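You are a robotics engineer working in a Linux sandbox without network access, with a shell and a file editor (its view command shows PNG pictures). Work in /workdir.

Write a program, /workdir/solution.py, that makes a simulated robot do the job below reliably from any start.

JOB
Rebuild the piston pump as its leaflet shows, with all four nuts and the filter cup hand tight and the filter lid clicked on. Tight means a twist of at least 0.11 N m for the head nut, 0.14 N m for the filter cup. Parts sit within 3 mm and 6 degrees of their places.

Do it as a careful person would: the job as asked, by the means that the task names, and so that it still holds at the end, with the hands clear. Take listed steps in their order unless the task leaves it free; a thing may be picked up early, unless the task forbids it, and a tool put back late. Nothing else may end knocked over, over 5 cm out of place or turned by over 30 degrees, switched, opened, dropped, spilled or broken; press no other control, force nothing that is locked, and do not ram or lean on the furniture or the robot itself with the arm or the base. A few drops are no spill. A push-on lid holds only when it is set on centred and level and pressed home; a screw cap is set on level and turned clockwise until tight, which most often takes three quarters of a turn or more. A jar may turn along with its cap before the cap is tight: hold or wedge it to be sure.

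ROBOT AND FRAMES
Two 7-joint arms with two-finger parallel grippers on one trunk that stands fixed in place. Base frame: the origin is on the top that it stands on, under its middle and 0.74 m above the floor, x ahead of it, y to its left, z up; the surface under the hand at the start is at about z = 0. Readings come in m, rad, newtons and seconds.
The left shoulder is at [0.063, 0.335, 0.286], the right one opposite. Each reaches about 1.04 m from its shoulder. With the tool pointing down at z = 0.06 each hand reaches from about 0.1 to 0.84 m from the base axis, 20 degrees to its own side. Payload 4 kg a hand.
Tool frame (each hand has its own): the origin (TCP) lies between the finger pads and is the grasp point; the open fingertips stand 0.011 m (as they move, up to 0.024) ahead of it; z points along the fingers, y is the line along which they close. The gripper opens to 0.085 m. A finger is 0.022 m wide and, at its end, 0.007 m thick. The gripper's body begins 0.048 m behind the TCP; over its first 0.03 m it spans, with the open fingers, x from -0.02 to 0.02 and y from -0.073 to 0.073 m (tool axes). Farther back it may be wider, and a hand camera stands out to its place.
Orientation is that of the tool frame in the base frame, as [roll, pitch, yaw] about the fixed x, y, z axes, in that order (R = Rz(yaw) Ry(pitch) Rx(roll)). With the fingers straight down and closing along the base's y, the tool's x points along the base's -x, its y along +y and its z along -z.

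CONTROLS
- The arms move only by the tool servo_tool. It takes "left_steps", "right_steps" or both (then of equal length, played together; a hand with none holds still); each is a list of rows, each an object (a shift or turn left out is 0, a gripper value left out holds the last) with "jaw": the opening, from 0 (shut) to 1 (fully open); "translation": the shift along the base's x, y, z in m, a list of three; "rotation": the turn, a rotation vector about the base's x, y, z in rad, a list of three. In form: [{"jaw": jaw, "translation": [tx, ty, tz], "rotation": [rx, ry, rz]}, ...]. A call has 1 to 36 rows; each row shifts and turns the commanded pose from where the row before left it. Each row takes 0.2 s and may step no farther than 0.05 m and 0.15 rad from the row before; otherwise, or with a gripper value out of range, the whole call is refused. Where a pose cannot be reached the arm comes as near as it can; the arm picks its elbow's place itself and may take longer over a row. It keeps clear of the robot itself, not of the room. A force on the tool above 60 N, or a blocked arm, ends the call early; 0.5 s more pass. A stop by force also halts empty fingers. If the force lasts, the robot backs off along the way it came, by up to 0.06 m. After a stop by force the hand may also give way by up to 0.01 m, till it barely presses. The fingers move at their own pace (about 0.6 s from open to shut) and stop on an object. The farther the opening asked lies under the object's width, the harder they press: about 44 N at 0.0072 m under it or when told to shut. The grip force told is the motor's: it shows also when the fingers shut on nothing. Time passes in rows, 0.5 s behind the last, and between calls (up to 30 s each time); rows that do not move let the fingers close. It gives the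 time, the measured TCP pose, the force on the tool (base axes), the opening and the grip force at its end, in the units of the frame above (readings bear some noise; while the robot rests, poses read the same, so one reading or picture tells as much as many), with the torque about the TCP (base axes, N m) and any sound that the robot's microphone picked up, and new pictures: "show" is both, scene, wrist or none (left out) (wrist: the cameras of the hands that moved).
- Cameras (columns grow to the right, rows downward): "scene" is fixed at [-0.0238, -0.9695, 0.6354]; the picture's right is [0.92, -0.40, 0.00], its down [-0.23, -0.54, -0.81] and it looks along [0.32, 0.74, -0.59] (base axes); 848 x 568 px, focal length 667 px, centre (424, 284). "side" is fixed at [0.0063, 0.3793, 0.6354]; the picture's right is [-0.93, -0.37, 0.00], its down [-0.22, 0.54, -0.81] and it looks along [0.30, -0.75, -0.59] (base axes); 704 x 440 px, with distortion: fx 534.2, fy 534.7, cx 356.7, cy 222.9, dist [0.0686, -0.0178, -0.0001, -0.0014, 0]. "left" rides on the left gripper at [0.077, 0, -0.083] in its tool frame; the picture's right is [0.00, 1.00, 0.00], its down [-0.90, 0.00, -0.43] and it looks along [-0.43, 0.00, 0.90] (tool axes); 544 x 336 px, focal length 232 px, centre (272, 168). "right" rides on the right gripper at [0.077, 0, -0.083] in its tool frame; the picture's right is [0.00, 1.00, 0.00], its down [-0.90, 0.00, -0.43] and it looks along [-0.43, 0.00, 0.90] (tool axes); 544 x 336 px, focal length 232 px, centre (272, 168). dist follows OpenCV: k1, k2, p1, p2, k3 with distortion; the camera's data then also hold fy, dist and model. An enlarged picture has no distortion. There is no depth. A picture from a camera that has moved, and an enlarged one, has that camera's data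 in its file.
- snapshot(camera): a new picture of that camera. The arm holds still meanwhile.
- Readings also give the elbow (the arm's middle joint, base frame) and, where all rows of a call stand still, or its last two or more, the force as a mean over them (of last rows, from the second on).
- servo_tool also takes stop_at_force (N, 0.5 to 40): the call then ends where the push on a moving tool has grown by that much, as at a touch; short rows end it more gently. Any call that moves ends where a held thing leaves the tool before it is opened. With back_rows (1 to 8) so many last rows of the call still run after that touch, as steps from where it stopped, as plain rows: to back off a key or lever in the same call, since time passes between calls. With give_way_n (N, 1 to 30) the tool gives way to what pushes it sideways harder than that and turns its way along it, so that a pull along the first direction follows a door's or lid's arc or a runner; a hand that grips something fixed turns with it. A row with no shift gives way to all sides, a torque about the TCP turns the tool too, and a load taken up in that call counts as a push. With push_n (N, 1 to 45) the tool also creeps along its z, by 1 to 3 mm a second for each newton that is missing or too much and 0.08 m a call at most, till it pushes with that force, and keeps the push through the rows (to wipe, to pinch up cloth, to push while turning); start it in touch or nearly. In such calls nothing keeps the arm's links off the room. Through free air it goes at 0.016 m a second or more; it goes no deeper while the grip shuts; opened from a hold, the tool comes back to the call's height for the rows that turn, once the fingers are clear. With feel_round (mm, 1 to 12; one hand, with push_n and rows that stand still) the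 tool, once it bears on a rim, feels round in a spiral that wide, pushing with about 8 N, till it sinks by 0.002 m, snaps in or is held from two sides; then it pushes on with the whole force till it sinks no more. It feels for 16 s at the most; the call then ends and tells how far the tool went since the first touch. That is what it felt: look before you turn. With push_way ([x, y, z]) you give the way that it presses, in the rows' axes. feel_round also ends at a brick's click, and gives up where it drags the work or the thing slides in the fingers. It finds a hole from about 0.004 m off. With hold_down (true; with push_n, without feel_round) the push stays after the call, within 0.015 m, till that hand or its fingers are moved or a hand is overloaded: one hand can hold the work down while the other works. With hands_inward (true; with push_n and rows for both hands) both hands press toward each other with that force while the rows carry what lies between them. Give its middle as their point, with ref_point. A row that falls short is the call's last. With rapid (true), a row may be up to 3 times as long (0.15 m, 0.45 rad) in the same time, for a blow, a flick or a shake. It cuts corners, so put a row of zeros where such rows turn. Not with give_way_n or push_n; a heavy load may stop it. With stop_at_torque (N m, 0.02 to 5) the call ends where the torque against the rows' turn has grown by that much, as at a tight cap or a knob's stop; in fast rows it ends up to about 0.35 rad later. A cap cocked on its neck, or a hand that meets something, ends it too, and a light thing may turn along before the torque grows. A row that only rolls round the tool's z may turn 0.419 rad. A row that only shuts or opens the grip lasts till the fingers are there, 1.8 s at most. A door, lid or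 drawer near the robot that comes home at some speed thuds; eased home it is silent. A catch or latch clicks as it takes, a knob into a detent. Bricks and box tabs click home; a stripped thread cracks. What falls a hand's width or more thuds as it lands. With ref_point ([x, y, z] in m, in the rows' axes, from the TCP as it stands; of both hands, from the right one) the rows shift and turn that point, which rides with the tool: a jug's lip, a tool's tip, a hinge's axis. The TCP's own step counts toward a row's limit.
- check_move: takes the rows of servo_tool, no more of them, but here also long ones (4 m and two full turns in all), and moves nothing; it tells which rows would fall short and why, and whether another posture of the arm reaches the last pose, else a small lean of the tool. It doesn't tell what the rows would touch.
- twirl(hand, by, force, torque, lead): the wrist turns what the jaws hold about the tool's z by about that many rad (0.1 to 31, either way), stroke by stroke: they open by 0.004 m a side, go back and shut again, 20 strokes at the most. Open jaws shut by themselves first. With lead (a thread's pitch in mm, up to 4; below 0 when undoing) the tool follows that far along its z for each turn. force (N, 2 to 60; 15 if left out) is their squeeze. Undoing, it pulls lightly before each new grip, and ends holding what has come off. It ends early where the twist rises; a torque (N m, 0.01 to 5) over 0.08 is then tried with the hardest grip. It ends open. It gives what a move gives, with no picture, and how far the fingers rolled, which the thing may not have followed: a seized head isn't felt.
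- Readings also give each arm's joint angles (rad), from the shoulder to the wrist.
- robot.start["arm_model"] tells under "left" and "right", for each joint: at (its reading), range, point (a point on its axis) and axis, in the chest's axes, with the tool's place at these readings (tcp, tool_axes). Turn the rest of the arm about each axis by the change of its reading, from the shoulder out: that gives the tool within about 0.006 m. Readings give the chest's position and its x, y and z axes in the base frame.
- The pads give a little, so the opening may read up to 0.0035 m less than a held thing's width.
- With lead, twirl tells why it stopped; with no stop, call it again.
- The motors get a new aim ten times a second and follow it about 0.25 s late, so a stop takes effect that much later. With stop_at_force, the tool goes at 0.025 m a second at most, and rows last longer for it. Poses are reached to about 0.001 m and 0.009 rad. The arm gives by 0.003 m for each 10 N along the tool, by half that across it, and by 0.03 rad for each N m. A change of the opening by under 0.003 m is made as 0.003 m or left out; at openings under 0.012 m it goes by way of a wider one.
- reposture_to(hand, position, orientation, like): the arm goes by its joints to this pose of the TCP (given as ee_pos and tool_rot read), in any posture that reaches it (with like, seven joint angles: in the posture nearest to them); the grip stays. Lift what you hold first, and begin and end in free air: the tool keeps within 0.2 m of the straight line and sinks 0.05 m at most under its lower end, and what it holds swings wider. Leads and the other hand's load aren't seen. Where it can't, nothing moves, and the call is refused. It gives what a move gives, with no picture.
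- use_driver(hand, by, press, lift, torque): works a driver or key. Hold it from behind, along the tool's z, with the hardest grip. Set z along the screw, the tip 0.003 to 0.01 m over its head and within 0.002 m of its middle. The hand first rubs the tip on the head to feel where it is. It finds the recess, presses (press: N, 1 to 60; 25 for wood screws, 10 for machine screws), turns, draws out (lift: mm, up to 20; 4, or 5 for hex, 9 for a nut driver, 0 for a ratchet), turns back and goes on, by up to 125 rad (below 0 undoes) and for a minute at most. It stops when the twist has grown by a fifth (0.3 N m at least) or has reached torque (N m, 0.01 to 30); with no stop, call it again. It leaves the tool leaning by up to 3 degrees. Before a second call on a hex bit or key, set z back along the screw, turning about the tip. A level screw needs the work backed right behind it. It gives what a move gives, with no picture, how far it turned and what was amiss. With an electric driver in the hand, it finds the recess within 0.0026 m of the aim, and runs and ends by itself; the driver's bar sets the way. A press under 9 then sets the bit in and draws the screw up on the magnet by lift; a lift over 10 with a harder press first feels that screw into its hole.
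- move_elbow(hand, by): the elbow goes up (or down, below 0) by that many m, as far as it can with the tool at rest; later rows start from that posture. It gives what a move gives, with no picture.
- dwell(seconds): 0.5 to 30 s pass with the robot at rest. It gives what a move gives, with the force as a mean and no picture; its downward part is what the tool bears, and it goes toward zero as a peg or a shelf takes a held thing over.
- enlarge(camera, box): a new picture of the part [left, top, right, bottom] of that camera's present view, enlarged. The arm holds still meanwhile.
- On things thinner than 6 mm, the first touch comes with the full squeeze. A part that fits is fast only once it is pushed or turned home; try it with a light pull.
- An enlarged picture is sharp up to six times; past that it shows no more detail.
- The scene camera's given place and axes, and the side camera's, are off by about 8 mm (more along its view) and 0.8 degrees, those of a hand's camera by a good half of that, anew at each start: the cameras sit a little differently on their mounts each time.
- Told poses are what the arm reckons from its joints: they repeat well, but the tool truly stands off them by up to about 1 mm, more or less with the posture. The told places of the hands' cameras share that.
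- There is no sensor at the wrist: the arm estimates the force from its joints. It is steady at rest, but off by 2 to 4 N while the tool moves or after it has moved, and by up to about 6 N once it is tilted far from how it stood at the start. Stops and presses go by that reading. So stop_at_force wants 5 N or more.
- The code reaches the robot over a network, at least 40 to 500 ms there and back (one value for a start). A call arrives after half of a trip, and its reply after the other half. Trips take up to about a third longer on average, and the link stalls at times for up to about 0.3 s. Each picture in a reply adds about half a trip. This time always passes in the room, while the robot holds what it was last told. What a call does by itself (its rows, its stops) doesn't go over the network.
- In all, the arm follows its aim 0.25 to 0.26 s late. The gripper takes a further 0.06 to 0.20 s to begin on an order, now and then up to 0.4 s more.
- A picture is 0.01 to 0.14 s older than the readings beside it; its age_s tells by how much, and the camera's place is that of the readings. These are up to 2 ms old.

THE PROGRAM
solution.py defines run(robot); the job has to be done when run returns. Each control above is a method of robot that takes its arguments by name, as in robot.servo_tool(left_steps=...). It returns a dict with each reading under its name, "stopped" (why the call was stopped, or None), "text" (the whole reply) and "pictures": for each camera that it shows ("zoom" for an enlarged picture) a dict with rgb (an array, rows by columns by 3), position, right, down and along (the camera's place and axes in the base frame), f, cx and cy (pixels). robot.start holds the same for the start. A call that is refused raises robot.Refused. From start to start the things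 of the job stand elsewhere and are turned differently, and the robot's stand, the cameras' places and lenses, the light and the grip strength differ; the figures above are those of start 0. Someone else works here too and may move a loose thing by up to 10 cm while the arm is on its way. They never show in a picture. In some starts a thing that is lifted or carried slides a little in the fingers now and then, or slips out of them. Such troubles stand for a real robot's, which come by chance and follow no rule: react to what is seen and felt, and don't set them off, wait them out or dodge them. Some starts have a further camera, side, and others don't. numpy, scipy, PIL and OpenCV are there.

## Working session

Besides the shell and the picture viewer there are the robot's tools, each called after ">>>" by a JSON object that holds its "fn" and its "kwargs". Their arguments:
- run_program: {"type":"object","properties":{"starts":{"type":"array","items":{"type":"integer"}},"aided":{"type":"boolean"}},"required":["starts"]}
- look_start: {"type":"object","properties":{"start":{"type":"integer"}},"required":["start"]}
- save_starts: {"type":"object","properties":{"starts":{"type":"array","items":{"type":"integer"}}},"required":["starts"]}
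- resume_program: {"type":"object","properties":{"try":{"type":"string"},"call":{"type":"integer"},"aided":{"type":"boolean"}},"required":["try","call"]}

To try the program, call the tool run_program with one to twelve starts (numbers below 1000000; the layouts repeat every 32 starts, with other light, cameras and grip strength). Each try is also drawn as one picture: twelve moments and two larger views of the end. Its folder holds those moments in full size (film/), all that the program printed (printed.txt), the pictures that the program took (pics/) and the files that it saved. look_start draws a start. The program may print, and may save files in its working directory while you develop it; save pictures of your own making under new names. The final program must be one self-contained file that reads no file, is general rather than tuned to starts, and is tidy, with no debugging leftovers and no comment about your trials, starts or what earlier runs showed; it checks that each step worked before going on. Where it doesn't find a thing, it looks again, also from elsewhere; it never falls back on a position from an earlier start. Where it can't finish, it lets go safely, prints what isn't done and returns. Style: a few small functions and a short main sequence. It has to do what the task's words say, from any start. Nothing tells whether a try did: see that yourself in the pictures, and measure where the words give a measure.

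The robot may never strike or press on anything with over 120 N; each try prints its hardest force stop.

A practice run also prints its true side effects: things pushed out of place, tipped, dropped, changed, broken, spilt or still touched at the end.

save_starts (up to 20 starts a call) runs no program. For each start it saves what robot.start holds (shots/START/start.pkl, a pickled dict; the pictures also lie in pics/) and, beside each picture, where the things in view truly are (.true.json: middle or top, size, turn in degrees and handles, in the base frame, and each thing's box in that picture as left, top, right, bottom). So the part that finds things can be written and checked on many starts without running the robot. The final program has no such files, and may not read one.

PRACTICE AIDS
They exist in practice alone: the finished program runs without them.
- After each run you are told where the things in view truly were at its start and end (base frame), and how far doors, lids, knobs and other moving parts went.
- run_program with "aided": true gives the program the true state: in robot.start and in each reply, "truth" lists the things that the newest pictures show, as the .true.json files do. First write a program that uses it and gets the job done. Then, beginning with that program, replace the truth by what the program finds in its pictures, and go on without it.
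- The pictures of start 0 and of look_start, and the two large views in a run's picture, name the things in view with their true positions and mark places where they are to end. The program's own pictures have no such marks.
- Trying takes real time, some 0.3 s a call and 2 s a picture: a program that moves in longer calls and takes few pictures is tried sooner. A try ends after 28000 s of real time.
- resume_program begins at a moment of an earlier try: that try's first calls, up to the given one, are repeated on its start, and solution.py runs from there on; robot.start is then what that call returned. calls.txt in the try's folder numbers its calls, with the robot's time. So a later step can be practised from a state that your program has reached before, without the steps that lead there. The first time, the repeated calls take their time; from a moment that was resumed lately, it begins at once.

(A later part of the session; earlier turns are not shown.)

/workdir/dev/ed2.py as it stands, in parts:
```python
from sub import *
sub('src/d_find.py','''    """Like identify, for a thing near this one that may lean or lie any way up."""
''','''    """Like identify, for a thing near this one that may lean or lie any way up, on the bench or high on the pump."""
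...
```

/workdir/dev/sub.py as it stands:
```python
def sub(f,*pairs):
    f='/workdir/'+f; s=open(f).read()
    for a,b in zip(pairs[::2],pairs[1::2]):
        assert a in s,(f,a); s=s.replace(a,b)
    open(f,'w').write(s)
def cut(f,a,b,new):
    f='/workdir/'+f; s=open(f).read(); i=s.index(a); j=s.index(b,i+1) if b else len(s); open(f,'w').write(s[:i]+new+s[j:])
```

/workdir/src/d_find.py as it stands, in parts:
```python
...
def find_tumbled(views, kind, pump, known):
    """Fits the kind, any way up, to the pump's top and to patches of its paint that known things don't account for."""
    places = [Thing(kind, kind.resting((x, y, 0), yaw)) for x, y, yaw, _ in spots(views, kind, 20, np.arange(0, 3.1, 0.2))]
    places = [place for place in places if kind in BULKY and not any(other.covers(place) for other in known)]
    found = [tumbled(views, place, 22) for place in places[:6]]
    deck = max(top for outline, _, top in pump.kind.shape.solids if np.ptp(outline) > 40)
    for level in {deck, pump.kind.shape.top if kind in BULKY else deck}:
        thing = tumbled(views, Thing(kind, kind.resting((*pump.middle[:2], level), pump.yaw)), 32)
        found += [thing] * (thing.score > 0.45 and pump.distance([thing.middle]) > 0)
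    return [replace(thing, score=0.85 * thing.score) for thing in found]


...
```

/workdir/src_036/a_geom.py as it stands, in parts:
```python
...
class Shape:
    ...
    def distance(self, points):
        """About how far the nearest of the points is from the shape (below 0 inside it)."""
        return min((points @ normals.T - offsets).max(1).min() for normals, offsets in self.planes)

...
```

>>> {"fn": "run_program", "kwargs": {"starts": [125,113,116,119,121,115,110,102], "aided": true}}

```text
start 125: the program ran to its end; ended at 214 s after 97 calls; force stops 0; side effects: none; picture: runs/040_start125/film.png
truly, at the start (base frame, m): finned cylinder middle [0.225, 0.175, 0.022], turned 87.0 degrees; piston middle [0.161, 0.032, 0.033], turned 94.0 degrees; valve plate middle [0.378, 0.098, 0.016], turned -94.0 degrees; disc valve middle [0.194, -0.306, 0.019], turned -178.0 degrees; disc valve middle [0.267, 0.103, 0.008], turned 46.0 degrees; cylinder head middle [0.108, -0.07, 0.018], turned -78.0 degrees; pleated filter middle [0.408, -0.049, 0.013], turned 125.0 degrees; head nut middle [0.231, -0.152, 0.008], turned 151.0 degrees; head nut middle [0.203, -0.274, 0.019], turned -73.0 degrees; head nut middle [0.193, -0.357, 0.008], turned 138.0 degrees; head nut middle [0.417, -0.157, 0.008], turned 125.0 degrees; filter cup middle [0.381, -0.238, 0.015], turned -68.0 degrees; filter lid middle [0.342, -0.339, 0.009], turned -148.0 degrees; pump leaflet middle [0.564, -0.055, 0.133], turned -90.0 degrees; pump crankcase middle [0.288, -0.055, 0.067], turned -90.0 degrees; short plate rest middle [0.378, 0.098, 0.006], turned -94.0 degrees
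truly, at the end (base frame, m): finned cylinder middle [0.225, 0.175, 0.022], turned 87.0 degrees; piston middle [0.161, 0.032, 0.033], turned 94.0 degrees; valve plate middle [0.378, 0.098, 0.016], turned -94.0 degrees; disc valve middle [0.194, -0.306, 0.019], turned -178.0 degrees; disc valve middle [0.267, 0.103, 0.008], turned 46.0 degrees; cylinder head middle [0.108, -0.07, 0.018], turned -78.0 degrees; pleated filter middle [0.408, -0.049, 0.013], turned 125.0 degrees; head nut middle [0.231, -0.152, 0.008], turned 151.0 degrees; head nut middle [0.203, -0.274, 0.019], turned -73.0 degrees; head nut middle [0.193, -0.357, 0.008], turned 138.0 degrees; head nut middle [0.417, -0.157, 0.008], turned 125.0 degrees; filter cup middle [0.002, 0.079, 0.015], turned -71.0 degrees; filter lid middle [0.342, -0.339, 0.009], turned -148.0 degrees; clutch spring middle [0.172, 0.304, 0.028], turned -90.0 degrees; clutch spring middle [0.172, 0.348, 0.028], turned -90.0 degrees; spring bolt middle [0.248, 0.304, 0.018], turned -90.0 degrees

start 113: the program ran to its end; ended at 566 s after 234 calls; force stops 0; side effects: none; picture: runs/040_start113/film.png
truly, at the start (base frame, m): finned cylinder middle [0.245, -0.069, 0.022], turned -90.0 degrees; piston middle [0.222, 0.038, 0.033], turned 60.0 degrees; valve plate middle [0.351, -0.074, 0.016], turned -96.0 degrees; disc valve middle [0.251, -0.193, 0.008], turned 162.0 degrees; disc valve middle [0.148, -0.409, 0.008], turned 129.0 degrees; cylinder head middle [0.127, -0.178, 0.018], turned -134.0 degrees; pleated filter middle [0.441, -0.368, 0.013], turned -33.0 degrees; head nut middle [0.183, -0.288, 0.008], turned -1.0 degrees; head nut middle [0.341, -0.332, 0.008], turned 94.0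 degrees; head nut middle [0.34, -0.477, 0.008], turned 135.0 degrees; head nut middle [0.151, -0.484, 0.008], turned -9.0 degrees; filter cup middle [0.463, -0.265, 0.015], turned 27.0 degrees; filter lid middle [0.433, -0.504, 0.009], turned 90.0 degrees; pump leaflet middle [0.614, -0.205, 0.133], turned -90.0 degrees; light switch rocker middle [0.736, -0.4, 0.453], turned to 7.0 degrees (shut -7.0, open 7.0); pegged nut block middle [0.255, -0.395, 0.009], turned -90.0 degrees
truly, at the end (base frame, m): finned cylinder middle [0.245, -0.069, 0.022], turned -90.0 degrees; piston middle [0.222, 0.038, 0.033], turned 60.0 degrees; valve plate middle [0.351, -0.074, 0.016], turned -96.0 degrees; disc valve middle [0.251, -0.193, 0.008], turned 162.0 degrees; disc valve middle [0.148, -0.409, 0.008], turned 129.0 degrees; cylinder head middle [0.17, 0.055, 0.018], turned -90.0 degrees; pleated filter middle [0.441, -0.368, 0.013], turned -33.0 degrees; head nut middle [0.183, -0.288, 0.008], turned -1.0 degrees; head nut middle [0.341, -0.332, 0.008], turned 94.0 degrees; head nut middle [0.34, -0.477, 0.008], turned 135.0 degrees; head nut middle [0.151, -0.484, 0.008], turned -9.0 degrees; filter cup middle [0.45, -0.104, 0.015], turned 161.0 degrees; filter lid middle [0.339, -0.019, 0.02], turned 172.0 degrees; spring bolt middle [0.298, 0.154, 0.018], turned -90.0 degrees; clutch spring middle [0.222, 0.154, 0.028], turned -90.0 degrees; piston block middle [0.395, 0.057, 0.016], turned -90.0 degrees
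truly, parts that move: light switch rocker turns from -7 (shut) to 7 (open) degrees: 7 at the start, 7 to 7 on the way, 7 at the end

start 116: the program ran to its end; ended at 186 s after 87 calls; force stops 0; side effects: none; picture: runs/040_start116/film.png
truly, at the start (base frame, m): finned cylinder middle [0.185, -0.444, 0.022], turned 147.0 degrees; piston middle [0.477, -0.105, 0.033], turned 139.0 degrees; valve plate middle [0.353, -0.235, 0.016], turned -94.0 degrees; disc valve middle [0.441, -0.338, 0.008], turned 163.0 degrees; disc valve middle [0.457, -0.372, 0.008], turned -121.0 degrees; cylinder head middle [0.255, -0.193, 0.018], turned 114.0 degrees; pleated filter middle [0.085, -0.601, 0.013], turned 66.0 degrees; head nut middle [0.26, -0.633, 0.019], turned 139.0 degrees; head nut middle [0.356, -0.552, 0.008], turned 112.0 degrees; head nut middle [0.145, -0.66, 0.008], turned 146.0 degrees; head nut middle [0.135, -0.54, 0.008], turned -162.0 degrees; filter cup middle [0.454, -0.551, 0.015], turned -168.0 degrees; filter lid middle [0.457, -0.696, 0.009], turned -93.0 degrees; pressure plate middle [0.405, 0.038, 0.024], turned -104.0 degrees; piston block middle [0.395, -0.143, 0.016], turned -90.0 degrees; pegged nut block middle [0.249, -0.639, 0.009], turned -85.0 degrees
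truly, at the end (base frame, m): finned cylinder middle [0.185, -0.444, 0.022], turned 147.0 degrees; piston middle [0.477, -0.105, 0.033], turned 139.0 degrees; valve plate middle [0.353, -0.235, 0.016], turned -94.0 degrees; disc valve middle [0.441, -0.338, 0.008], turned 163.0 degrees; disc valve middle [0.457, -0.372, 0.008], turned -121.0 degrees; cylinder head middle [0.255, -0.193, 0.018], turned 114.0 degrees; pleated filter middle [0.085, -0.601, 0.013], turned 66.0 degrees; head nut middle [0.26, -0.633, 0.019], turned 139.0 degrees; head nut middle [0.356, -0.552, 0.008], turned 112.0 degrees; head nut middle [0.145, -0.66, 0.008], turned 146.0 degrees; head nut middle [0.135, -0.54, 0.008], turned -162.0 degrees; filter cup middle [0.455, -0.682, 0.025], turned -126.0 degrees; filter lid middle [0.46, -0.725, 0.009], turned -93.0 degrees; pump leaflet middle [0.613, -0.388, 0.133], turned -90.0 degrees; pump crankcase middle [0.338, -0.405, 0.067], turned -90.0 degrees; pegged nut block middle [0.249, -0.639, 0.009], turned -85.0 degrees

start 119: the program ran to its end; ended at 193 s after 98 calls; force stops 0; side effects: none; picture: runs/040_start119/film.png
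truly, at the start (base frame, m): finned cylinder middle [0.191, 0.022, 0.022], turned -71.0 degrees; piston middle [0.378, 0.134, 0.033], turned -64.0 degrees; valve plate middle [0.364, -0.067, 0.016], turned -107.0 degrees; disc valve middle [0.234, -0.491, 0.008], turned 117.0 degrees; disc valve middle [0.264, -0.445, 0.019], turned 92.0 degrees; cylinder head middle [0.109, -0.189, 0.018], turned -135.0 degrees; pleated filter middle [0.396, -0.344, 0.013], turned 95.0 degrees; head nut middle [0.332, -0.383, 0.008], turned -42.0 degrees; head nut middle [0.465, -0.523, 0.008], turned 91.0 degrees; head nut middle [0.267, -0.088, 0.008], turned 64.0 degrees; head nut middle [0.166, -0.414, 0.008], turned 155.0 degrees; filter cup middle [0.096, -0.514, 0.015], turned -85.0 degrees; filter lid middle [0.215, -0.243, 0.009], turned 140.0 degrees; piston block middle [0.395, 0.057, 0.016], turned -90.0 degrees; pump leaflet middle [0.614, -0.205, 0.133], turned -90.0 degrees; short plate rest middle [0.364, -0.067, 0.006], turned -107.0 degrees
truly, at the end (base frame, m): finned cylinder middle [0.191, 0.022, 0.022], turned -71.0 degrees; piston middle [0.378, 0.134, 0.033], turned -64.0 degrees; valve plate middle [0.364, -0.067, 0.016], turned -107.0 degrees; disc valve middle [0.234, -0.491, 0.008], turned 117.0 degrees; disc valve middle [0.264, -0.445, 0.019], turned 92.0 degrees; cylinder head middle [0.446, -0.395, 0.018], turned 146.0 degrees; pleated filter middle [0.396, -0.344, 0.013], turned 95.0 degrees; head nut middle [0.332, -0.383, 0.008], turned -42.0 degrees; head nut middle [0.465, -0.523, 0.008], turned 91.0 degrees; head nut middle [0.267, -0.088, 0.008], turned 64.0 degrees; head nut middle [0.166, -0.414, 0.008], turned 155.0 degrees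; filter cup middle [0.326, 0.071, 0.015], turned 61.0 degrees; filter lid middle [0.215, -0.243, 0.009], turned 140.0 degrees; pegged nut block middle [0.248, -0.394, 0.009], turned -90.0 degrees; pump crankcase middle [0.338, -0.205, 0.067], turned -90.0 degrees; pump leaflet middle [0.614, -0.205, 0.133], turned -90.0 degrees

start 121: the program ran to its end; ended at 351 s after 175 calls; force stops 0; side effects: none; picture: runs/040_start121/film.png
truly, at the start (base frame, m): finned cylinder middle [0.471, 0.232, 0.022], turned -10.0 degrees; piston middle [0.41, -0.078, 0.033], turned 76.0 degrees; valve plate middle [0.379, 0.084, 0.016], turned -79.0 degrees; disc valve middle [0.192, -0.056, 0.008], turned -29.0 degrees; disc valve middle [0.183, -0.168, 0.019], turned -90.0 degrees; cylinder head middle [0.237, 0.198, 0.018], turned -12.0 degrees; pleated filter middle [0.311, -0.19, 0.013], turned -26.0 degrees; head nut middle [0.422, -0.336, 0.008], turned -89.0 degrees; head nut middle [0.136, -0.039, 0.008], turned 132.0 degrees; head nut middle [0.132, 0.036, 0.008], turned 3.0 degrees; head nut middle [0.206, -0.122, 0.008], turned -180.0 degrees; filter cup middle [0.103, -0.136, 0.015], turned 143.0 degrees; filter lid middle [0.356, -0.357, 0.009], turned -123.0 degrees; pump leaflet middle [0.558, -0.052, 0.133], turned -93.0 degrees; short plate rest middle [0.379, 0.084, 0.006], turned -79.0 degrees; piston block middle [0.345, 0.207, 0.016], turned -90.0 degrees
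truly, at the end (base frame, m): finned cylinder middle [0.471, 0.232, 0.022], turned -10.0 degrees; piston middle [0.41, -0.078, 0.033], turned 76.0 degrees; valve plate middle [0.379, 0.084, 0.016], turned -79.0 degrees; disc valve middle [0.192, -0.056, 0.008], turned -29.0 degrees; disc valve middle [0.183, -0.168, 0.019], turned -90.0 degrees; cylinder head middle [0.132, 0.164, 0.034], turned 5.0 degrees; pleated filter middle [0.311, -0.19, 0.013], turned -26.0 degrees; head nut middle [0.422, -0.336, 0.008], turned -89.0 degrees; head nut middle [0.136, -0.039, 0.008], turned 132.0 degrees; head nut middle [0.132, 0.036, 0.008], turned 3.0 degrees; head nut middle [0.206, -0.122, 0.008], turned -180.0 degrees; filter cup middle [0.077, 0.16, 0.015], turned 29.0 degrees; filter lid middle [0.356, -0.357, 0.009], turned -123.0 degrees; piston block middle [0.345, 0.207, 0.016], turned -90.0 degrees; spring bolt middle [0.248, 0.304, 0.018], turned -90.0 degrees; clutch spring middle [0.172, 0.304, 0.028], turned -90.0 degrees

start 115: the program ran to its end; ended at 527 s after 246 calls; force stops 0; side effects: none; picture: runs/040_start115/film.png
truly, at the start (base frame, m): finned cylinder middle [0.231, 0.135, 0.022], turned 21.0 degrees; piston middle [0.41, 0.021, 0.033], turned -88.0 degrees; valve plate middle [0.342, 0.026, 0.016], turned -95.0 degrees; disc valve middle [0.414, -0.289, 0.008], turned 140.0 degrees; disc valve middle [0.282, -0.387, 0.008], turned -99.0 degrees; cylinder head middle [0.244, 0.032, 0.018], turned 43.0 degrees; pleated filter middle [0.482, -0.371, 0.013], turned -21.0 degrees; head nut middle [0.382, -0.21, 0.008], turned -140.0 degrees; head nut middle [0.323, -0.409, 0.008], turned 41.0 degrees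; head nut middle [0.186, -0.382, 0.008], turned -76.0 degrees; head nut middle [0.185, -0.413, 0.008], turned 15.0 degrees; filter cup middle [0.387, -0.377, 0.015], turned -135.0 degrees; filter lid middle [0.095, -0.182, 0.009], turned 53.0 degrees; pump leaflet middle [0.614, -0.105, 0.133], turned -90.0 degrees; pump crankcase middle [0.338, -0.105, 0.067], turned -90.0 degrees; short plate rest middle [0.342, 0.026, 0.006], turned -95.0 degrees
truly, at the end (base frame, m): finned cylinder middle [0.231, 0.135, 0.022], turned 21.0 degrees; piston middle [0.41, 0.021, 0.033], turned -88.0 degrees; valve plate middle [0.342, 0.026, 0.016], turned -95.0 degrees; disc valve middle [0.415, -0.285, 0.008], turned 150.0 degrees; disc valve middle [0.282, -0.387, 0.008], turned -99.0 degrees; cylinder head middle [0.244, 0.032, 0.018], turned 43.0 degrees; pleated filter middle [0.482, -0.371, 0.013], turned -21.0 degrees; head nut middle [0.382, -0.21, 0.008], turned -140.0 degrees; head nut middle [0.323, -0.409, 0.008], turned 41.0 degrees; head nut middle [0.186, -0.382, 0.008], turned -76.0 degrees; head nut middle [0.185, -0.413, 0.008], turned 15.0 degrees; filter cup middle [0.171, -0.084, 0.015], turned -51.0 degrees; filter lid middle [0.422, -0.272, 0.011], turned -18.0 degrees; pegged nut block middle [0.255, -0.295, 0.009], turned -90.0 degrees; pump crankcase middle [0.338, -0.105, 0.067], turned -90.0 degrees; clutch drum middle [0.33, 0.65, 0.026], turned -90.0 degrees

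start 110: the program ran to its end; ended at 581 s after 274 calls; force stops 0; side effects: none; picture: runs/040_start110/film.png
truly, at the start (base frame, m): finned cylinder middle [0.145, 0.028, 0.022], turned 28.0 degrees; piston middle [0.225, 0.226, 0.033], turned -104.0 degrees; valve plate middle [0.338, 0.083, 0.016], turned -113.0 degrees; disc valve middle [0.33, -0.15, 0.008], turned -63.0 degrees; disc valve middle [0.186, -0.131, 0.008], turned 113.0 degrees; cylinder head middle [0.248, 0.132, 0.018], turned 94.0 degrees; pleated filter middle [0.424, -0.21, 0.013], turned -94.0 degrees; head nut middle [0.44, -0.267, 0.008], turned -109.0 degrees; head nut middle [0.395, -0.305, 0.008], turned -97.0 degrees; head nut middle [0.279, -0.292, 0.007], turned 88.0 degrees; head nut middle [0.408, -0.095, 0.008], turned -8.0 degrees; filter cup middle [-0.013, -0.243, 0.015], turned -105.0 degrees; filter lid middle [0.327, -0.321, 0.009], turned -54.0 degrees; pump leaflet middle [0.554, 0.048, 0.133], turned -92.0 degrees; pump crankcase middle [0.288, -0.055, 0.067], turned -90.0 degrees; short plate rest middle [0.338, 0.083, 0.006], turned -113.0 degrees
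truly, at the end (base frame, m): finned cylinder middle [0.145, 0.028, 0.022], turned 28.0 degrees; piston middle [0.225, 0.226, 0.033], turned -104.0 degrees; valve plate middle [0.162, -0.075, 0.004], turned -30.0 degrees; disc valve middle [0.33, -0.15, 0.008], turned -63.0 degrees; disc valve middle [0.186, -0.131, 0.008], turned 113.0 degrees; cylinder head middle [0.248, 0.132, 0.018], turned 94.0 degrees; pleated filter middle [0.424, -0.21, 0.013], turned -94.0 degrees; head nut middle [0.44, -0.267, 0.008], turned -109.0 degrees; head nut middle [0.395, -0.305, 0.008], turned -97.0 degrees; head nut middle [0.279, -0.292, 0.007], turned 88.0 degrees; head nut middle [0.408, -0.095, 0.008], turned -8.0 degrees; filter cup middle [-0.013, -0.243, 0.015], turned -105.0 degrees; filter lid middle [0.082, 0.165, 0.009], turned -113.0 degrees; pump crankcase middle [0.288, -0.055, 0.067], turned -90.0 degrees; pegged nut block middle [0.206, -0.24, 0.009], turned -89.0 degrees; clutch drum middle [0.28, 0.7, 0.026], turned -90.0 degrees

start 102: the program ran to its end; ended at 212 s after 99 calls; force stops 0; side effects: none; picture: runs/040_start102/film.png
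truly, at the start (base frame, m): finned cylinder middle [0.119, -0.116, 0.022], turned 149.0 degrees; piston middle [0.504, 0.059, 0.033], turned -40.0 degrees; valve plate middle [0.419, -0.07, 0.016], turned -103.0 degrees; disc valve middle [0.25, -0.151, 0.008], turned 65.0 degrees; disc valve middle [0.457, -0.164, 0.008], turned -52.0 degrees; cylinder head middle [0.19, 0.076, 0.018], turned -12.0 degrees; pleated filter middle [0.146, -0.463, 0.013], turned 128.0 degrees; head nut middle [0.182, -0.407, 0.008], turned 29.0 degrees; head nut middle [0.487, -0.357, 0.008], turned 172.0 degrees; head nut middle [0.482, -0.294, 0.008], turned 23.0 degrees; head nut middle [0.421, -0.298, 0.008], turned 116.0 degrees; filter cup middle [0.115, -0.229, 0.015], turned 174.0 degrees; filter lid middle [0.365, -0.489, 0.009], turned -118.0 degrees; pump leaflet middle [0.614, -0.205, 0.133], turned -90.0 degrees; light switch rocker middle [0.736, -0.4, 0.453], turned to 7.0 degrees (shut -7.0, open 7.0); short plate rest middle [0.419, -0.07, 0.006], turned -103.0 degrees
truly, at the end (base frame, m): finned cylinder middle [0.119, -0.116, 0.022], turned 149.0 degrees; piston middle [0.504, 0.059, 0.033], turned -40.0 degrees; valve plate middle [0.419, -0.07, 0.016], turned -103.0 degrees; disc valve middle [0.25, -0.151, 0.008], turned 65.0 degrees; disc valve middle [0.457, -0.164, 0.008], turned -52.0 degrees; cylinder head middle [0.231, 0.053, 0.018], turned 31.0 degrees; pleated filter middle [0.146, -0.463, 0.013], turned 128.0 degrees; head nut middle [0.182, -0.407, 0.008], turned 29.0 degrees; head nut middle [0.487, -0.357, 0.008], turned 172.0 degrees; head nut middle [0.482, -0.294, 0.008], turned 23.0 degrees; head nut middle [0.421, -0.298, 0.008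], turned 116.0 degrees; filter cup middle [0.115, -0.229, 0.015], turned 174.0 degrees; filter lid middle [0.365, -0.489, 0.009], turned -118.0 degrees; clutch spring middle [0.222, 0.154, 0.028], turned -90.0 degrees; clutch spring middle [0.222, 0.198, 0.028], turned -90.0 degrees; spring bolt middle [0.298, 0.154, 0.018], turned -90.0 degrees
truly, parts that move: light switch rocker turns from -7 (shut) to 7 (open) degrees: 7 at the start, 7 to 7 on the way, 7 at the end
```

```bash
cd /workdir; for d in runs/040_*; do echo "== $d"; grep -E "^STEP|RESULT|PRINT|CRASH|Error|^ truth" $d/log.txt | sed -E 's/ call [0-9]+ real [0-9]+//; s/array//g' | cut -c1-110 | tr '\n' ';'; echo; done; grep -A14 CRASH runs/040_start125/log.txt | tail -14
```

```text
== runs/040_start102
STEP 10 filter cup;RESULT setup failed filter cup the hand's way was blocked;STEP 5 cylinder head;CRASH Traceback (most recent call last):;TypeError: can't multiply sequence by non-int of type 'numpy.bool';
== runs/040_start110
STEP 10 filter cup;RESULT setup failed filter cup the hand's way was blocked;STEP 5 cylinder head;RESULT setup failed cylinder head the hand's way was blocked;STEP 12 filter lid; truth [(([177., 167.,   9.]), 0, [])];RESULT held filter lid score 0.86;STEP 2 valve plate; truth [(([401.,  39.,   4.]), 180, [])];RESULT held valve plate score 0.87;
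== runs/040_start113
STEP 10 filter cup; truth [(([ 490., -147.,   15.]), 0, [])];RESULT held filter cup score 0.71;STEP 5 cylinder head; truth [(([155., -63.,  18.]), 0, [])];RESULT held cylinder head score 0.68;STEP 12 filter lid;CRASH Traceback (most recent call last):;TypeError: can't multiply sequence by non-int of type 'numpy.bool';
== runs/040_start115
STEP 10 filter cup; truth [(([  93., -129.,   15.]), 0, [])];RESULT held filter cup score 0.59;PRINT the filter cup left the fingers; truth [(([168., -84.,  15.]), 0, [])];RESULT held filter cup score 0.70;STEP 5 cylinder head;RESULT setup failed cylinder head the cylinder head could not be gripped;STEP 12 filter lid;CRASH Traceback (most recent call last):;TypeError: can't multiply sequence by non-int of type 'numpy.bool';
== runs/040_start116
STEP 10 filter cup;CRASH Traceback (most recent call last):;TypeError: can't multiply sequence by non-int of type 'numpy.bool';
== runs/040_start119
STEP 10 filter cup;RESULT setup failed filter cup the filter cup left the fingers;STEP 5 cylinder head;CRASH Traceback (most recent call last):;TypeError: can't multiply sequence by non-int of type 'numpy.bool';
== runs/040_start121
STEP 10 filter cup; truth [(([-15.,  85.,  15.]), 0, [])];RESULT held filter cup score 0.48;STEP 5 cylinder head;CRASH Traceback (most recent call last):;TypeError: can't multiply sequence by non-int of type 'numpy.bool';
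== runs/040_start125
STEP 10 filter cup;CRASH Traceback (most recent call last):;TypeError: can't multiply sequence by non-int of type 'numpy.bool';
  File "solution.py", line 1447, in run
    if not RESUME: return _run(robot)
                          ~~~~^^^^^^^
  File "solution.py", line 1354, in run
    persevere(bench, steps[0])
    ~~~~~~~~~^^^^^^^^^^^^^^^^^
  File "solution.py", line 1489, in persevere
    if not bench.load: bench.survey(kind)
                       ~~~~~~~~~~~~^^^^^^
  File "solution.py", line 1426, in survey
    a = len(SHOTS); log('SURVEY'); _survey(self, sought)
                                   ~~~~~~~^^^^^^^^^^^^^^
  File "solution.py", line 763, in survey
    return self.take_stock(views, sought)
```

```bash
cd /workdir; python - <<'E'
import sys; sys.path.insert(0,'dev')
from sub import *
sub('src/d_find.py','''        found += [thing] * (thing.score > 0.45 and pump.distance([thing.middle]) > 0)
''','''        found += [thing] if thing.score > 0.45 and pump.distance([thing.middle]) > 0 else []
''')
E
f() { awk -v s="STEP $2 " 'index($0,s)==1{p=1;next} /^STEP|^SURVEY/{p=0} p' runs/$1/log.txt | sed -E "s/servo //; s/ Mz [-0-9.]+//; s/  +/ /g; s/stopped in row ([0-9]+) \(right hand\)/STOP\1/" | cut -c1-230 | tail -$3; echo; }; f 040_start102 10 12; f 040_start110 10 10; f 040_start110 5 10; f 040_start115 5 22;  f 040_start119 10 12
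```

```text
 #37 check right hand would fall short: row 18, 19, 20 (row 18: the arm would meet the robot's body; short by 0.042 m and 0.209 rad; no clear posture reaches the last pose from here; it does with the tool turned by [-0.07, 0.122, 
 #39 99.7 36 [ 164.1 -271.5 169.3] F [1.0, -2.2, 1.9] w 62.4 0.0 |q [-0.25 0.34 0.09 2.37 -0.33 1.16 2.99] el 0.6821 |
 #40 100.9 2 [ 145.3 -255.3 169.4] F [1.1, -1.6, 1.6] w 62.4 0.0 |q [-0.29 0.42 0.03 2.4 -0.35 1.17 3.02] el 0.669 | right hand out of reach, approached as far as the arm can: row 2 (row 2: the arm would meet the robot's body; sho
 #41 101.9 3 {'stop_at_force': 14} [ 145.4 -255.5 167.6] F [0.7, -1.0, 1.8] w 62.4 0.1 |q [-0.29 0.43 0.03 2.4 -0.35 1.16 3.02] el 0.6681 | right hand out of reach, approached as far as the arm can: row 1 (row 1: the arm would mee
RESULT setup failed filter cup the hand's way was blocked

 #37 check right hand would fall short: row 21, 22, 23 (row 21: the arm would meet the robot's body; short by 0.045 m and 0.227 rad; no clear posture reaches the last pose from here; it does with the tool turned by [-0.14, -0.035,
 #39 90.5 36 [ 202.6 -136.9 168.4] F [1.4, -1.1, -0.3] w 62.3 0.1 |q [ 0.21 0.2 -0.76 2.23 0.12 0.87 2.56] el 0.6991 |
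 #40 92.6 7 [ 20.5 -226.6 168.3] F [1.9, -2.0, -0.1] w 62.3 0.0 |q [ 0.3 0.59 -0.77 2.38 -0.12 1.06 2.57] el 0.6369 | right hand out of reach, approached as far as the arm can: row 7 (row 7: the arm would meet the robot's body; sh
 #41 95.0 3 {'stop_at_force': 14} [ 12.3 -230.5 128.2] F [-1.2, -3.1, 0.4] w 62.3 0.0 |q [ 0.39 0.77 -0.67 2.41 -0.07 0.9 2.57] el 0.5901 | right hand out of reach, approached as far as the arm can: row 2 (row 2: the arm would mee
RESULT setup failed filter cup the hand's way was blocked

 #42 check right hand would fall short: row 1 (row 1: the arm would meet the robot's body; short by 0.028 m and 0.0 rad; another posture of the arm reaches the last pose)
 #43 check right hand would fall short: row 1 (row 1: the arm would meet the robot's body; short by 0.028 m and 0.0 rad; another posture of the arm reaches the last pose)
 #44 check right hand would fall short: row 25 (row 25: joint 6 at its end (1 is at the shoulder); short by 0.005 m and 0.035 rad; another posture of the arm reaches the last pose)
 #46 97.6 28 [ 12.3 -230.5 133.3] F [-1.6, -1.3, -1.8] w 68.3 0.0 |q [ 0.38 0.75 -0.68 2.41 -0.08 0.92 2.57] el 0.5949 | right hand out of reach, approached as far as the arm can: row 1 (row 1: the arm would meet the robot's body;
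 #47 105.2 16 {'stop_at_force': 14} [ 15.6 -62.3 117.7] F [-1.3, -4.5, 0.6] w 68.3 0.0 |q [ 0.32 0.79 -0.77 2.35 -0.52 0.58 2.43] el 0.5851 | right hand out of reach, approached as far as the arm can: row 6 (row 6: the arm would m
RESULT setup failed cylinder head the hand's way was blocked

 fit hover cylinder head [244.65 32.81 -0. ] yaw 43.2 tilt [0. 0.] moved [0.22 0.18 0. ] score 0.74 SIDE 0 []
 fit 11 recognise [244.62 32.84 -0.44] yaw 43.2 tilt [0. 0.] score 0.79 
 #177 408.6 2 [252.4 28.5 51.1] F [5.0, 11.2, 15.0] w 84.8 0.1 |q [ 0.16 0.93 -0.53 2. -0.63 0.61 2.37] el 0.5411 |
 #178 409.9 6 {'stop_at_force': 8} [251.5 28.6 49.3] F [1.8, -1.0, 0.6] w 84.8 0.0 |q [ 0.18 0.92 -0.52 1.99 -0.62 0.61 2.34] el 0.544 | STOP2: the force on the tool changed by as much as was asked; the commanded pose now lies on 
 #179 411.5 3 [252.5 28.1 108.8] F [2.9, -0.3, -0.3] w 84.8 0.1 |q [ 0.16 0.77 -0.55 1.99 -0.61 0.73 2.25] el 0.5901 |
 #181 412.9 1 [252.4 27.9 108.8] F [2.8, -1.2, -0.2] w 84.8 0.0 |q [ 0.14 0.78 -0.56 2. -0.62 0.71 2.28] el 0.5891 |
 #182 414.5 4 [251.9 25.7 162.8] F [1.8, -2.7, 0.8] w 84.8 0.1 |q [ 0.08 0.68 -0.58 1.99 -0.67 0.84 2.27] el 0.6162 |
 #183 418.6 2 {'stop_at_force': 14} [251.2 24.8 78.9] F [2.7, -0.3, -1.0] w 84.8 0.1 |q [ 0.1 0.89 -0.56 2.02 -0.68 0.65 2.42] el 0.5529 |
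 fit hover cylinder head [244.42 32.82 -0. ] yaw 43.2 tilt [0. 0.] moved [-0.23 0. 0. ] score 0.77 SIDE 0 []
 fit 12 recognise [244.4 32.84 -0.31] yaw 43.2 tilt [0. 0.] score 0.79 
 #186 420.8 2 [253.2 28.5 51.2] F [5.4, 7.2, 16.4] w 84.8 0.1 |q [ 0.17 0.93 -0.52 1.99 -0.65 0.62 2.38] el 0.5408 |
 #187 422.0 6 {'stop_at_force': 8} [253.4 28.4 49.9] F [3.2, 1.6, -1.5] w 84.8 0.1 |q [ 0.18 0.92 -0.51 1.98 -0.64 0.62 2.37] el 0.5429 | STOP2: the force on the tool changed by as much as was asked; the commanded pose now lies on
 #188 423.4 3 [253.5 27.9 110.5] F [0.6, -0.9, -1.2] w 84.8 0.2 |q [ 0.16 0.77 -0.53 1.98 -0.63 0.74 2.27] el 0.589 |
 #190 424.8 1 [253. 27.6 109.5] F [2.5, -1.9, -1.0] w 84.8 0.0 |q [ 0.15 0.78 -0.55 2. -0.64 0.72 2.3 ] el 0.5889 |
 #191 426.2 3 [251.4 26.5 162.7] F [2.7, 0.3, 1.3] w 84.8 0.0 |q [ 0.1 0.67 -0.56 2. -0.69 0.85 2.28] el 0.6171 |
 #192 430.3 2 {'stop_at_force': 14} [251.6 25. 79.2] F [2.5, 0.1, 1.5] w 84.8 0.1 |q [ 0.1 0.9 -0.56 2.01 -0.67 0.67 2.41] el 0.551 |
 fit hover cylinder head [244.69 32.66 -0. ] yaw 43.2 tilt [0. 0.] moved [ 0.27 -0.16 0. ] score 0.78 SIDE 0 []
 fit 13 recognise [244.7 32.66 0.05] yaw 43.2 tilt [0. 0.] score 0.78 
 #195 432.5 2 [253. 28.3 50.8] F [7.1, 7.7, 14.4] w 84.8 0.0 |q [ 0.18 0.92 -0.5 1.99 -0.67 0.63 2.4 ] el 0.5449 |
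 #196 433.8 6 {'stop_at_force': 8} [253. 30.4 49. ] F [3.4, -2.0, 0.2] w 84.8 0.0 |q [ 0.19 0.92 -0.5 1.99 -0.67 0.62 2.4 ] el 0.5431 | STOP2: the force on the tool changed by as much as was asked; the commanded pose now lies on t
 #197 435.2 3 [253.1 29.7 109.3] F [1.9, -1.3, 0.8] w 84.8 0.0 |q [ 0.17 0.77 -0.52 1.99 -0.65 0.74 2.3 ] el 0.5899 |
RESULT setup failed cylinder head the cylinder head could not be gripped

 #38 86.0 15 [ 111.6 -504.1 170. ] F [3.1, 1.4, -2.6] w 62.3 0.1 |q [ 0.06 0.55 0.21 2.44 0.61 1.07 -2.93] el 0.645 |
 #39 90.0 2 {'stop_at_force': 14} [ 111.1 -505.2 85.2] F [2.3, 0.6, -3.3] w 62.3 0.0 |q [ 0.14 0.87 0.35 2.45 0.59 0.72 -2.97] el 0.554 |
 fit hover filter cup [ 97.32 -514.3 0. ] yaw 7.4 tilt [0. 0.] moved [0.38 0.38 0. ] score 0.56 SIDE 0 ['0.56', '0.21', '0.47']
 fit 2 recognise [ 97. -514.43 -1.02] yaw 7.0 tilt [0. 0.] score 0.67 
 #42 92.0 2 [ 110. -502.9 52. ] F [3.0, 1.2, -1.9] w 62.3 0.0 |q [ 0.28 1.03 0.44 2.47 0.53 0.53 -2.95] el 0.5 |
 #43 93.8 6 {'stop_at_force': 8} [ 110.5 -503.7 26.3] F [2.0, 1.0, -2.7] w 62.3 0.1 |q [ 0.34 1.15 0.52 2.45 0.35 0.43 -2.77] el 0.455 |
 #44 95.3 2 [ 110.5 -503.8 27.5] F [1.8, 0.7, -0.2] w 49.3 34.7 |q [ 0.34 1.15 0.52 2.45 0.35 0.43 -2.77] el 0.4561 |
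 #46 96.7 3 [ 110.7 -503.6 67.3] F [1.8, 0.8, -4.6] w 49.3 35.2 |q [ 0.39 1.02 0.62 2.49 0.32 0.51 -2.66] el 0.502 |
 #48 105.0 36 [460.3 55.4 199.7] F [0.7, 0.1, -1.2] w 38.3 0.1 |q [ 0.64 0.94 0.03 0.79 -0.26 1.75 -0.62] el 0.5341 | heard: thud STOP33: the held thing left the tool; the commanded pose is now the measured one
RESULT setup failed filter cup the filter cup left the fingers
```

```bash
cd /workdir; wc -l src/*.py; cat src/e_arm.py
```

```text
  117 src/a_geom.py
  122 src/b_parts.py
  179 src/c_fit.py
  118 src/d_find.py
  198 src/e_arm.py
  627 src/f_job.py
 1361 total
# ---------------------------------------------------------------- the arm

OPEN, WRIST, FOREARM, UPPER_ARM = 85, 309.5, 314, 421
NEAREST, FARTHEST = 250, 712     # the wrist's reach from the shoulder
CAMERA = pose((76.8, 0, -82.6), (0, -0.445, 0)) @ pose(turn=(0, 0, np.pi / 2))
PICTURE = np.array([544, 336])


class Trouble(Exception):
    """A step did not work."""


def hand_pose(at, yaw, lean=0.0):
    """Fingers down, the camera on the side that yaw points to, and the fingers leant towards that side."""
    return pose(at, (0, 0, yaw)) @ pose(turn=(np.pi, 0, 0)) @ pose(turn=(0, lean, 0))


def yaw_of(tool):
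    return np.arctan2(tool[0, 1], -tool[1, 1])


def lean_of(tool):
    return np.arctan2(tool[2, 0], -tool[2, 2])


def levelled(tool):
    """The pose with the line between its fingers made level."""
    return hand_pose(tool[:3, 3], yaw_of(tool), lean_of(tool))


def fingertip(width):
    """How far ahead of the TCP the fingertips stand at this opening."""
    return 24 - 13 * (max(width, 0) / OPEN) ** 2.6


def fingers(width):
    """The pads, the fingers' backs and their linkage."""
    tip = fingertip(width)
    pieces = (22.5, 0, 8, tip - 8, tip), (22.5, 0, 15, tip - 38, tip - 8), (40, 6, 31, -78, tip - 38)
    return Shape([(slab(breadth, outer - inner + 0.5, y=side * (width + inner + outer) / 2), low, high)
                  for side in (1, -1) for breadth, inner, outer, low, high in pieces])


def pads(width):
    """The nearly shut fingers' pads and the plates behind them, true to size. Their short ends count several times."""
    layers, ends = ((0, 1.65), (1.65, 6.75)), (-12.5, 22)
    return Shape([(slab(21.2, b - a, x=-0.4, y=side * (width + a + b) / 2), *ends) for side in (1, -1) for a, b in layers],
                 [([(10.2, side * (width / 2 + y)) for y in (0, 6.75)], z, -1) for side in (1, -1) for z in ends] * 2)


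@functools.cache
def hand_points(width):
    """Points all over the fingers, the gripper's body, the camera and the wrist, in the tool frame."""
    palm = slab(40, width + 20), -78, fingertip(width) - 48
    body = Shape([palm, (slab(46, 50, x=80), -112, -66), (slab(60, 30, x=50), -150, -112)]
                 + [(disc(96, sides=10), z - 50, z) for z in range(-110, -300, -50)])
    grids = [itertools.product(*(np.linspace(low, high, 2 + int((high - low) / (4 if high - low < 35 else 12)))
                                 for low, high in zip(box.min(0), box.max(0)))) for box in fingers(width).corners]
    return np.r_[list(itertools.chain(*grids)), body.edges[:, :3]]


class Arm:
    def __init__(self, robot, side):
        self.robot, self.side, self.reading = robot, side, robot.start
        joints = np.array(robot.start["arm_model"][side]["point"]) + robot.start["chest position"]
        self.shoulder = np.r_[joints[0, :2], joints[1, 2]] * 1000
        self.lens = {key: robot.start["pictures"][side][key] for key in ("f", "cx", "cy")}
        self.mount, self.heard = np.eye(4), ""

    def call(self, control, **arguments):
        self.reading = getattr(self.robot, control)(**arguments)
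        self.heard += self.reading["text"].partition("heard:")[2].partition("\n")[0]
        return self.reading

    @property
    def tool(self):
        turn = Rotation.from_euler("xyz", self.reading[self.side + "_tool_rot"]).as_rotvec()
        return pose(np.array(self.reading[self.side + "_ee_pos"]) * 1000, turn)

    @property
    def joints(self):
        return self.reading[self.side + "_joint angles"]

    @property
    def width(self):
        return self.reading[self.side + "_gripper_width"] * 1000

    def holds(self, width, within=3.5):
        return abs(self.width - width) < within and self.reading[self.side + "_grasp_force"] > 6

    def rows(self, path):
        return [{"translation": ((b - a)[:3, 3] / 1000).tolist(), "rotation": turn_between(a, b).tolist()}
                for a, b in zip([self.tool] + path, path)]

    def play(self, rows, opening=None, **options):
        """Runs the rows. Tells whether they ran to their end."""
        if opening is not None:
            rows[0]["jaw"] = float(np.clip(opening / OPEN, 0, 1))
        return not any(self.call("servo_tool", **{self.side + "_steps": rows[k:k + 36]}, **options)["stopped"]
                       for k in range(0, len(rows), 36))

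    def shift(self, by, turn=(0, 0, 0), step=30, swing=0.12, **options):
        count = int(max(norm(by) / step, norm(turn) / swing)) + 1
        shifts = np.diff(np.linspace(0, by, count + 1).round(1), axis=0) / 1000       # rows resolve 0.1 mm
        return self.play([{"translation": shift.tolist(), "rotation": (np.array(turn) / count).tolist()}
                          for shift in shifts], **options)

    def glide(self, goal, start=None, **options):
        start = self.tool if start is None else start
        return self.shift((goal - start)[:3, 3], turn_between(start, goal), **options)

    def grip(self, opening):
        self.play([{}, {}], opening)

    def polar(self, tool):
        """The wrist's distance and bearing from the shoulder, the TCP's height, the hand's roll and its lean."""
        out = apply(levelled(tool), (0, 0, -WRIST)) - self.shoulder
        return np.array([norm(out[:2]), bearing(out), tool[2, 3], wrap(yaw_of(tool) - bearing(out)), lean_of(tool)])

    def station(self):
        """The present pose in polar form, with the roll counted as the last joint stands."""
        here, joint = self.polar(self.tool), self.joints[6] + self.joints[4] * (self.joints[5] < 0)
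        here[3] = joint + wrap(here[3] - joint)
        return here

    def from_polar(self, radius, way, height, roll, lean):
        tool = hand_pose((0, 0, height), way + roll, lean)
        tool[:2, 3] = (self.shoulder + radius * heading(way) + WRIST * tool[:3, 2])[:2]
        return tool

    def raised(self, station, height):
        """The station at this height or above, drawn in as far as the arm's reach needs."""
        height = max(height, station[2])
        rise = height + WRIST * np.cos(station[4]) - self.shoulder[2]
        return np.r_[min(station[0], np.sqrt(FARTHEST ** 2 - rise ** 2)), station[1], height, station[3:]]

    def arc(self, stations):
        """Poses a row apart through these polar stations. Such a path swings round the arm's own base."""
        path = []
        for a, b in zip(stations, stations[1:]):
            radius, way, height, _, lean = np.abs(b - a)
            length = np.hypot(np.hypot(radius, way * max(a[0], b[0])), height) + WRIST * (lean + way * max(
                abs(np.sin(a[4])), abs(np.sin(b[4]))))
            count = int(np.ceil(max(length / 46, (abs((b - a)[[1, 3]].sum()) + lean) / 0.14) - 0.02))
            path += [self.from_polar(*(a + (b - a) * (k + 1) / count)) for k in range(count)]
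        return path

    def swing(self, *stations, **options):
        if abs(self.tool[2, 1]) > 0.02:
            self.glide(levelled(self.tool))
        return self.play(self.rows(self.arc([self.station(), *map(np.array, stations)])) or [{}], **options)

    def relax(self):
        """Where the joints have strayed towards their ends, rises and takes the plain posture, with the elbow on top."""
        flipped = abs(self.joints[4]) > 2
        strayed = flipped or abs(self.joints[2]) > 1.1
        if strayed:
            self.swing(self.raised(self.station(), 360 if flipped else 230))
            _, way, _, roll, _ = self.polar(self.tool)
            with contextlib.suppress(self.robot.Refused):
                self.call("reposture_to", hand=self.side, position=self.reading[self.side + "_ee_pos"],
                          orientation=self.reading[self.side + "_tool_rot"], like=[way, 0.1, 0, 1.5, 0, 1.6, roll])
        return strayed

    def strain(self, tool):
        """How awkward the pose is for the arm; infinite where it is out of reach."""
        out = apply(levelled(tool), (0, 0, -WRIST)) - self.shoulder
        span, (radius, way, _, roll, lean) = norm(out), self.polar(tool)
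        margin = min(span - NEAREST, FARTHEST - span, 100 * (2.85 - abs(roll)), 300 * (2.1 - abs(way)))
        if margin < 0:
            return np.inf
        pitch = np.arctan2(radius, out[2]) + np.arccos((span ** 2 + FOREARM ** 2 - UPPER_ARM ** 2) / (2 * span * FOREARM))
        forearm = (np.sin(pitch) * heading(way) + np.cos(pitch) * UP) @ tool[:3, :3]
        last_joint = bearing(forearm)
        return max(20 - margin, 0) / 4 + abs(roll) / 4 + 30 * abs(lean) + 20 * max(abs(last_joint) - 2.6, 0)

    def reaches(self, *stations):
        path = self.arc([self.station(), *stations])
        rows = self.rows(path[::-1 - len(path) // 30][::-1]) or [{}]
        return "would fall short" not in self.robot.check_move(**{self.side + "_steps": rows})["text"]

    def picture(self, box):
        """Enlarges this box of the hand camera's view, at most six times."""
        half = np.clip((np.array(box[2:]) - box[:2]) / 2, PICTURE / 12, PICTURE / 2)
        middle = np.clip((np.array(box[2:]) + box[:2]) / 2, half, PICTURE - half)
        reply = self.robot.enlarge(camera=self.side, box=np.r_[middle - half, middle + half].round().astype(int).tolist())
        view = View(reply["pictures"]["zoom"], self.mount)
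        view.tool = view.told @ inv(CAMERA)
        view.screens.append(Thing(Kind("fingers", fingers(self.width), GREY), view.tool))
        return view

    def close_up(self, points, margin):
        points = apply(inv(self.tool @ CAMERA @ self.mount), points)
        scale = self.lens["f"] / np.maximum(points[:, 2:], 20)
        pixels = points[:, :2] * scale + (self.lens["cx"], self.lens["cy"])
        return self.picture(np.r_[(pixels - margin * scale).min(0), (pixels + margin * scale).max(0)])
```

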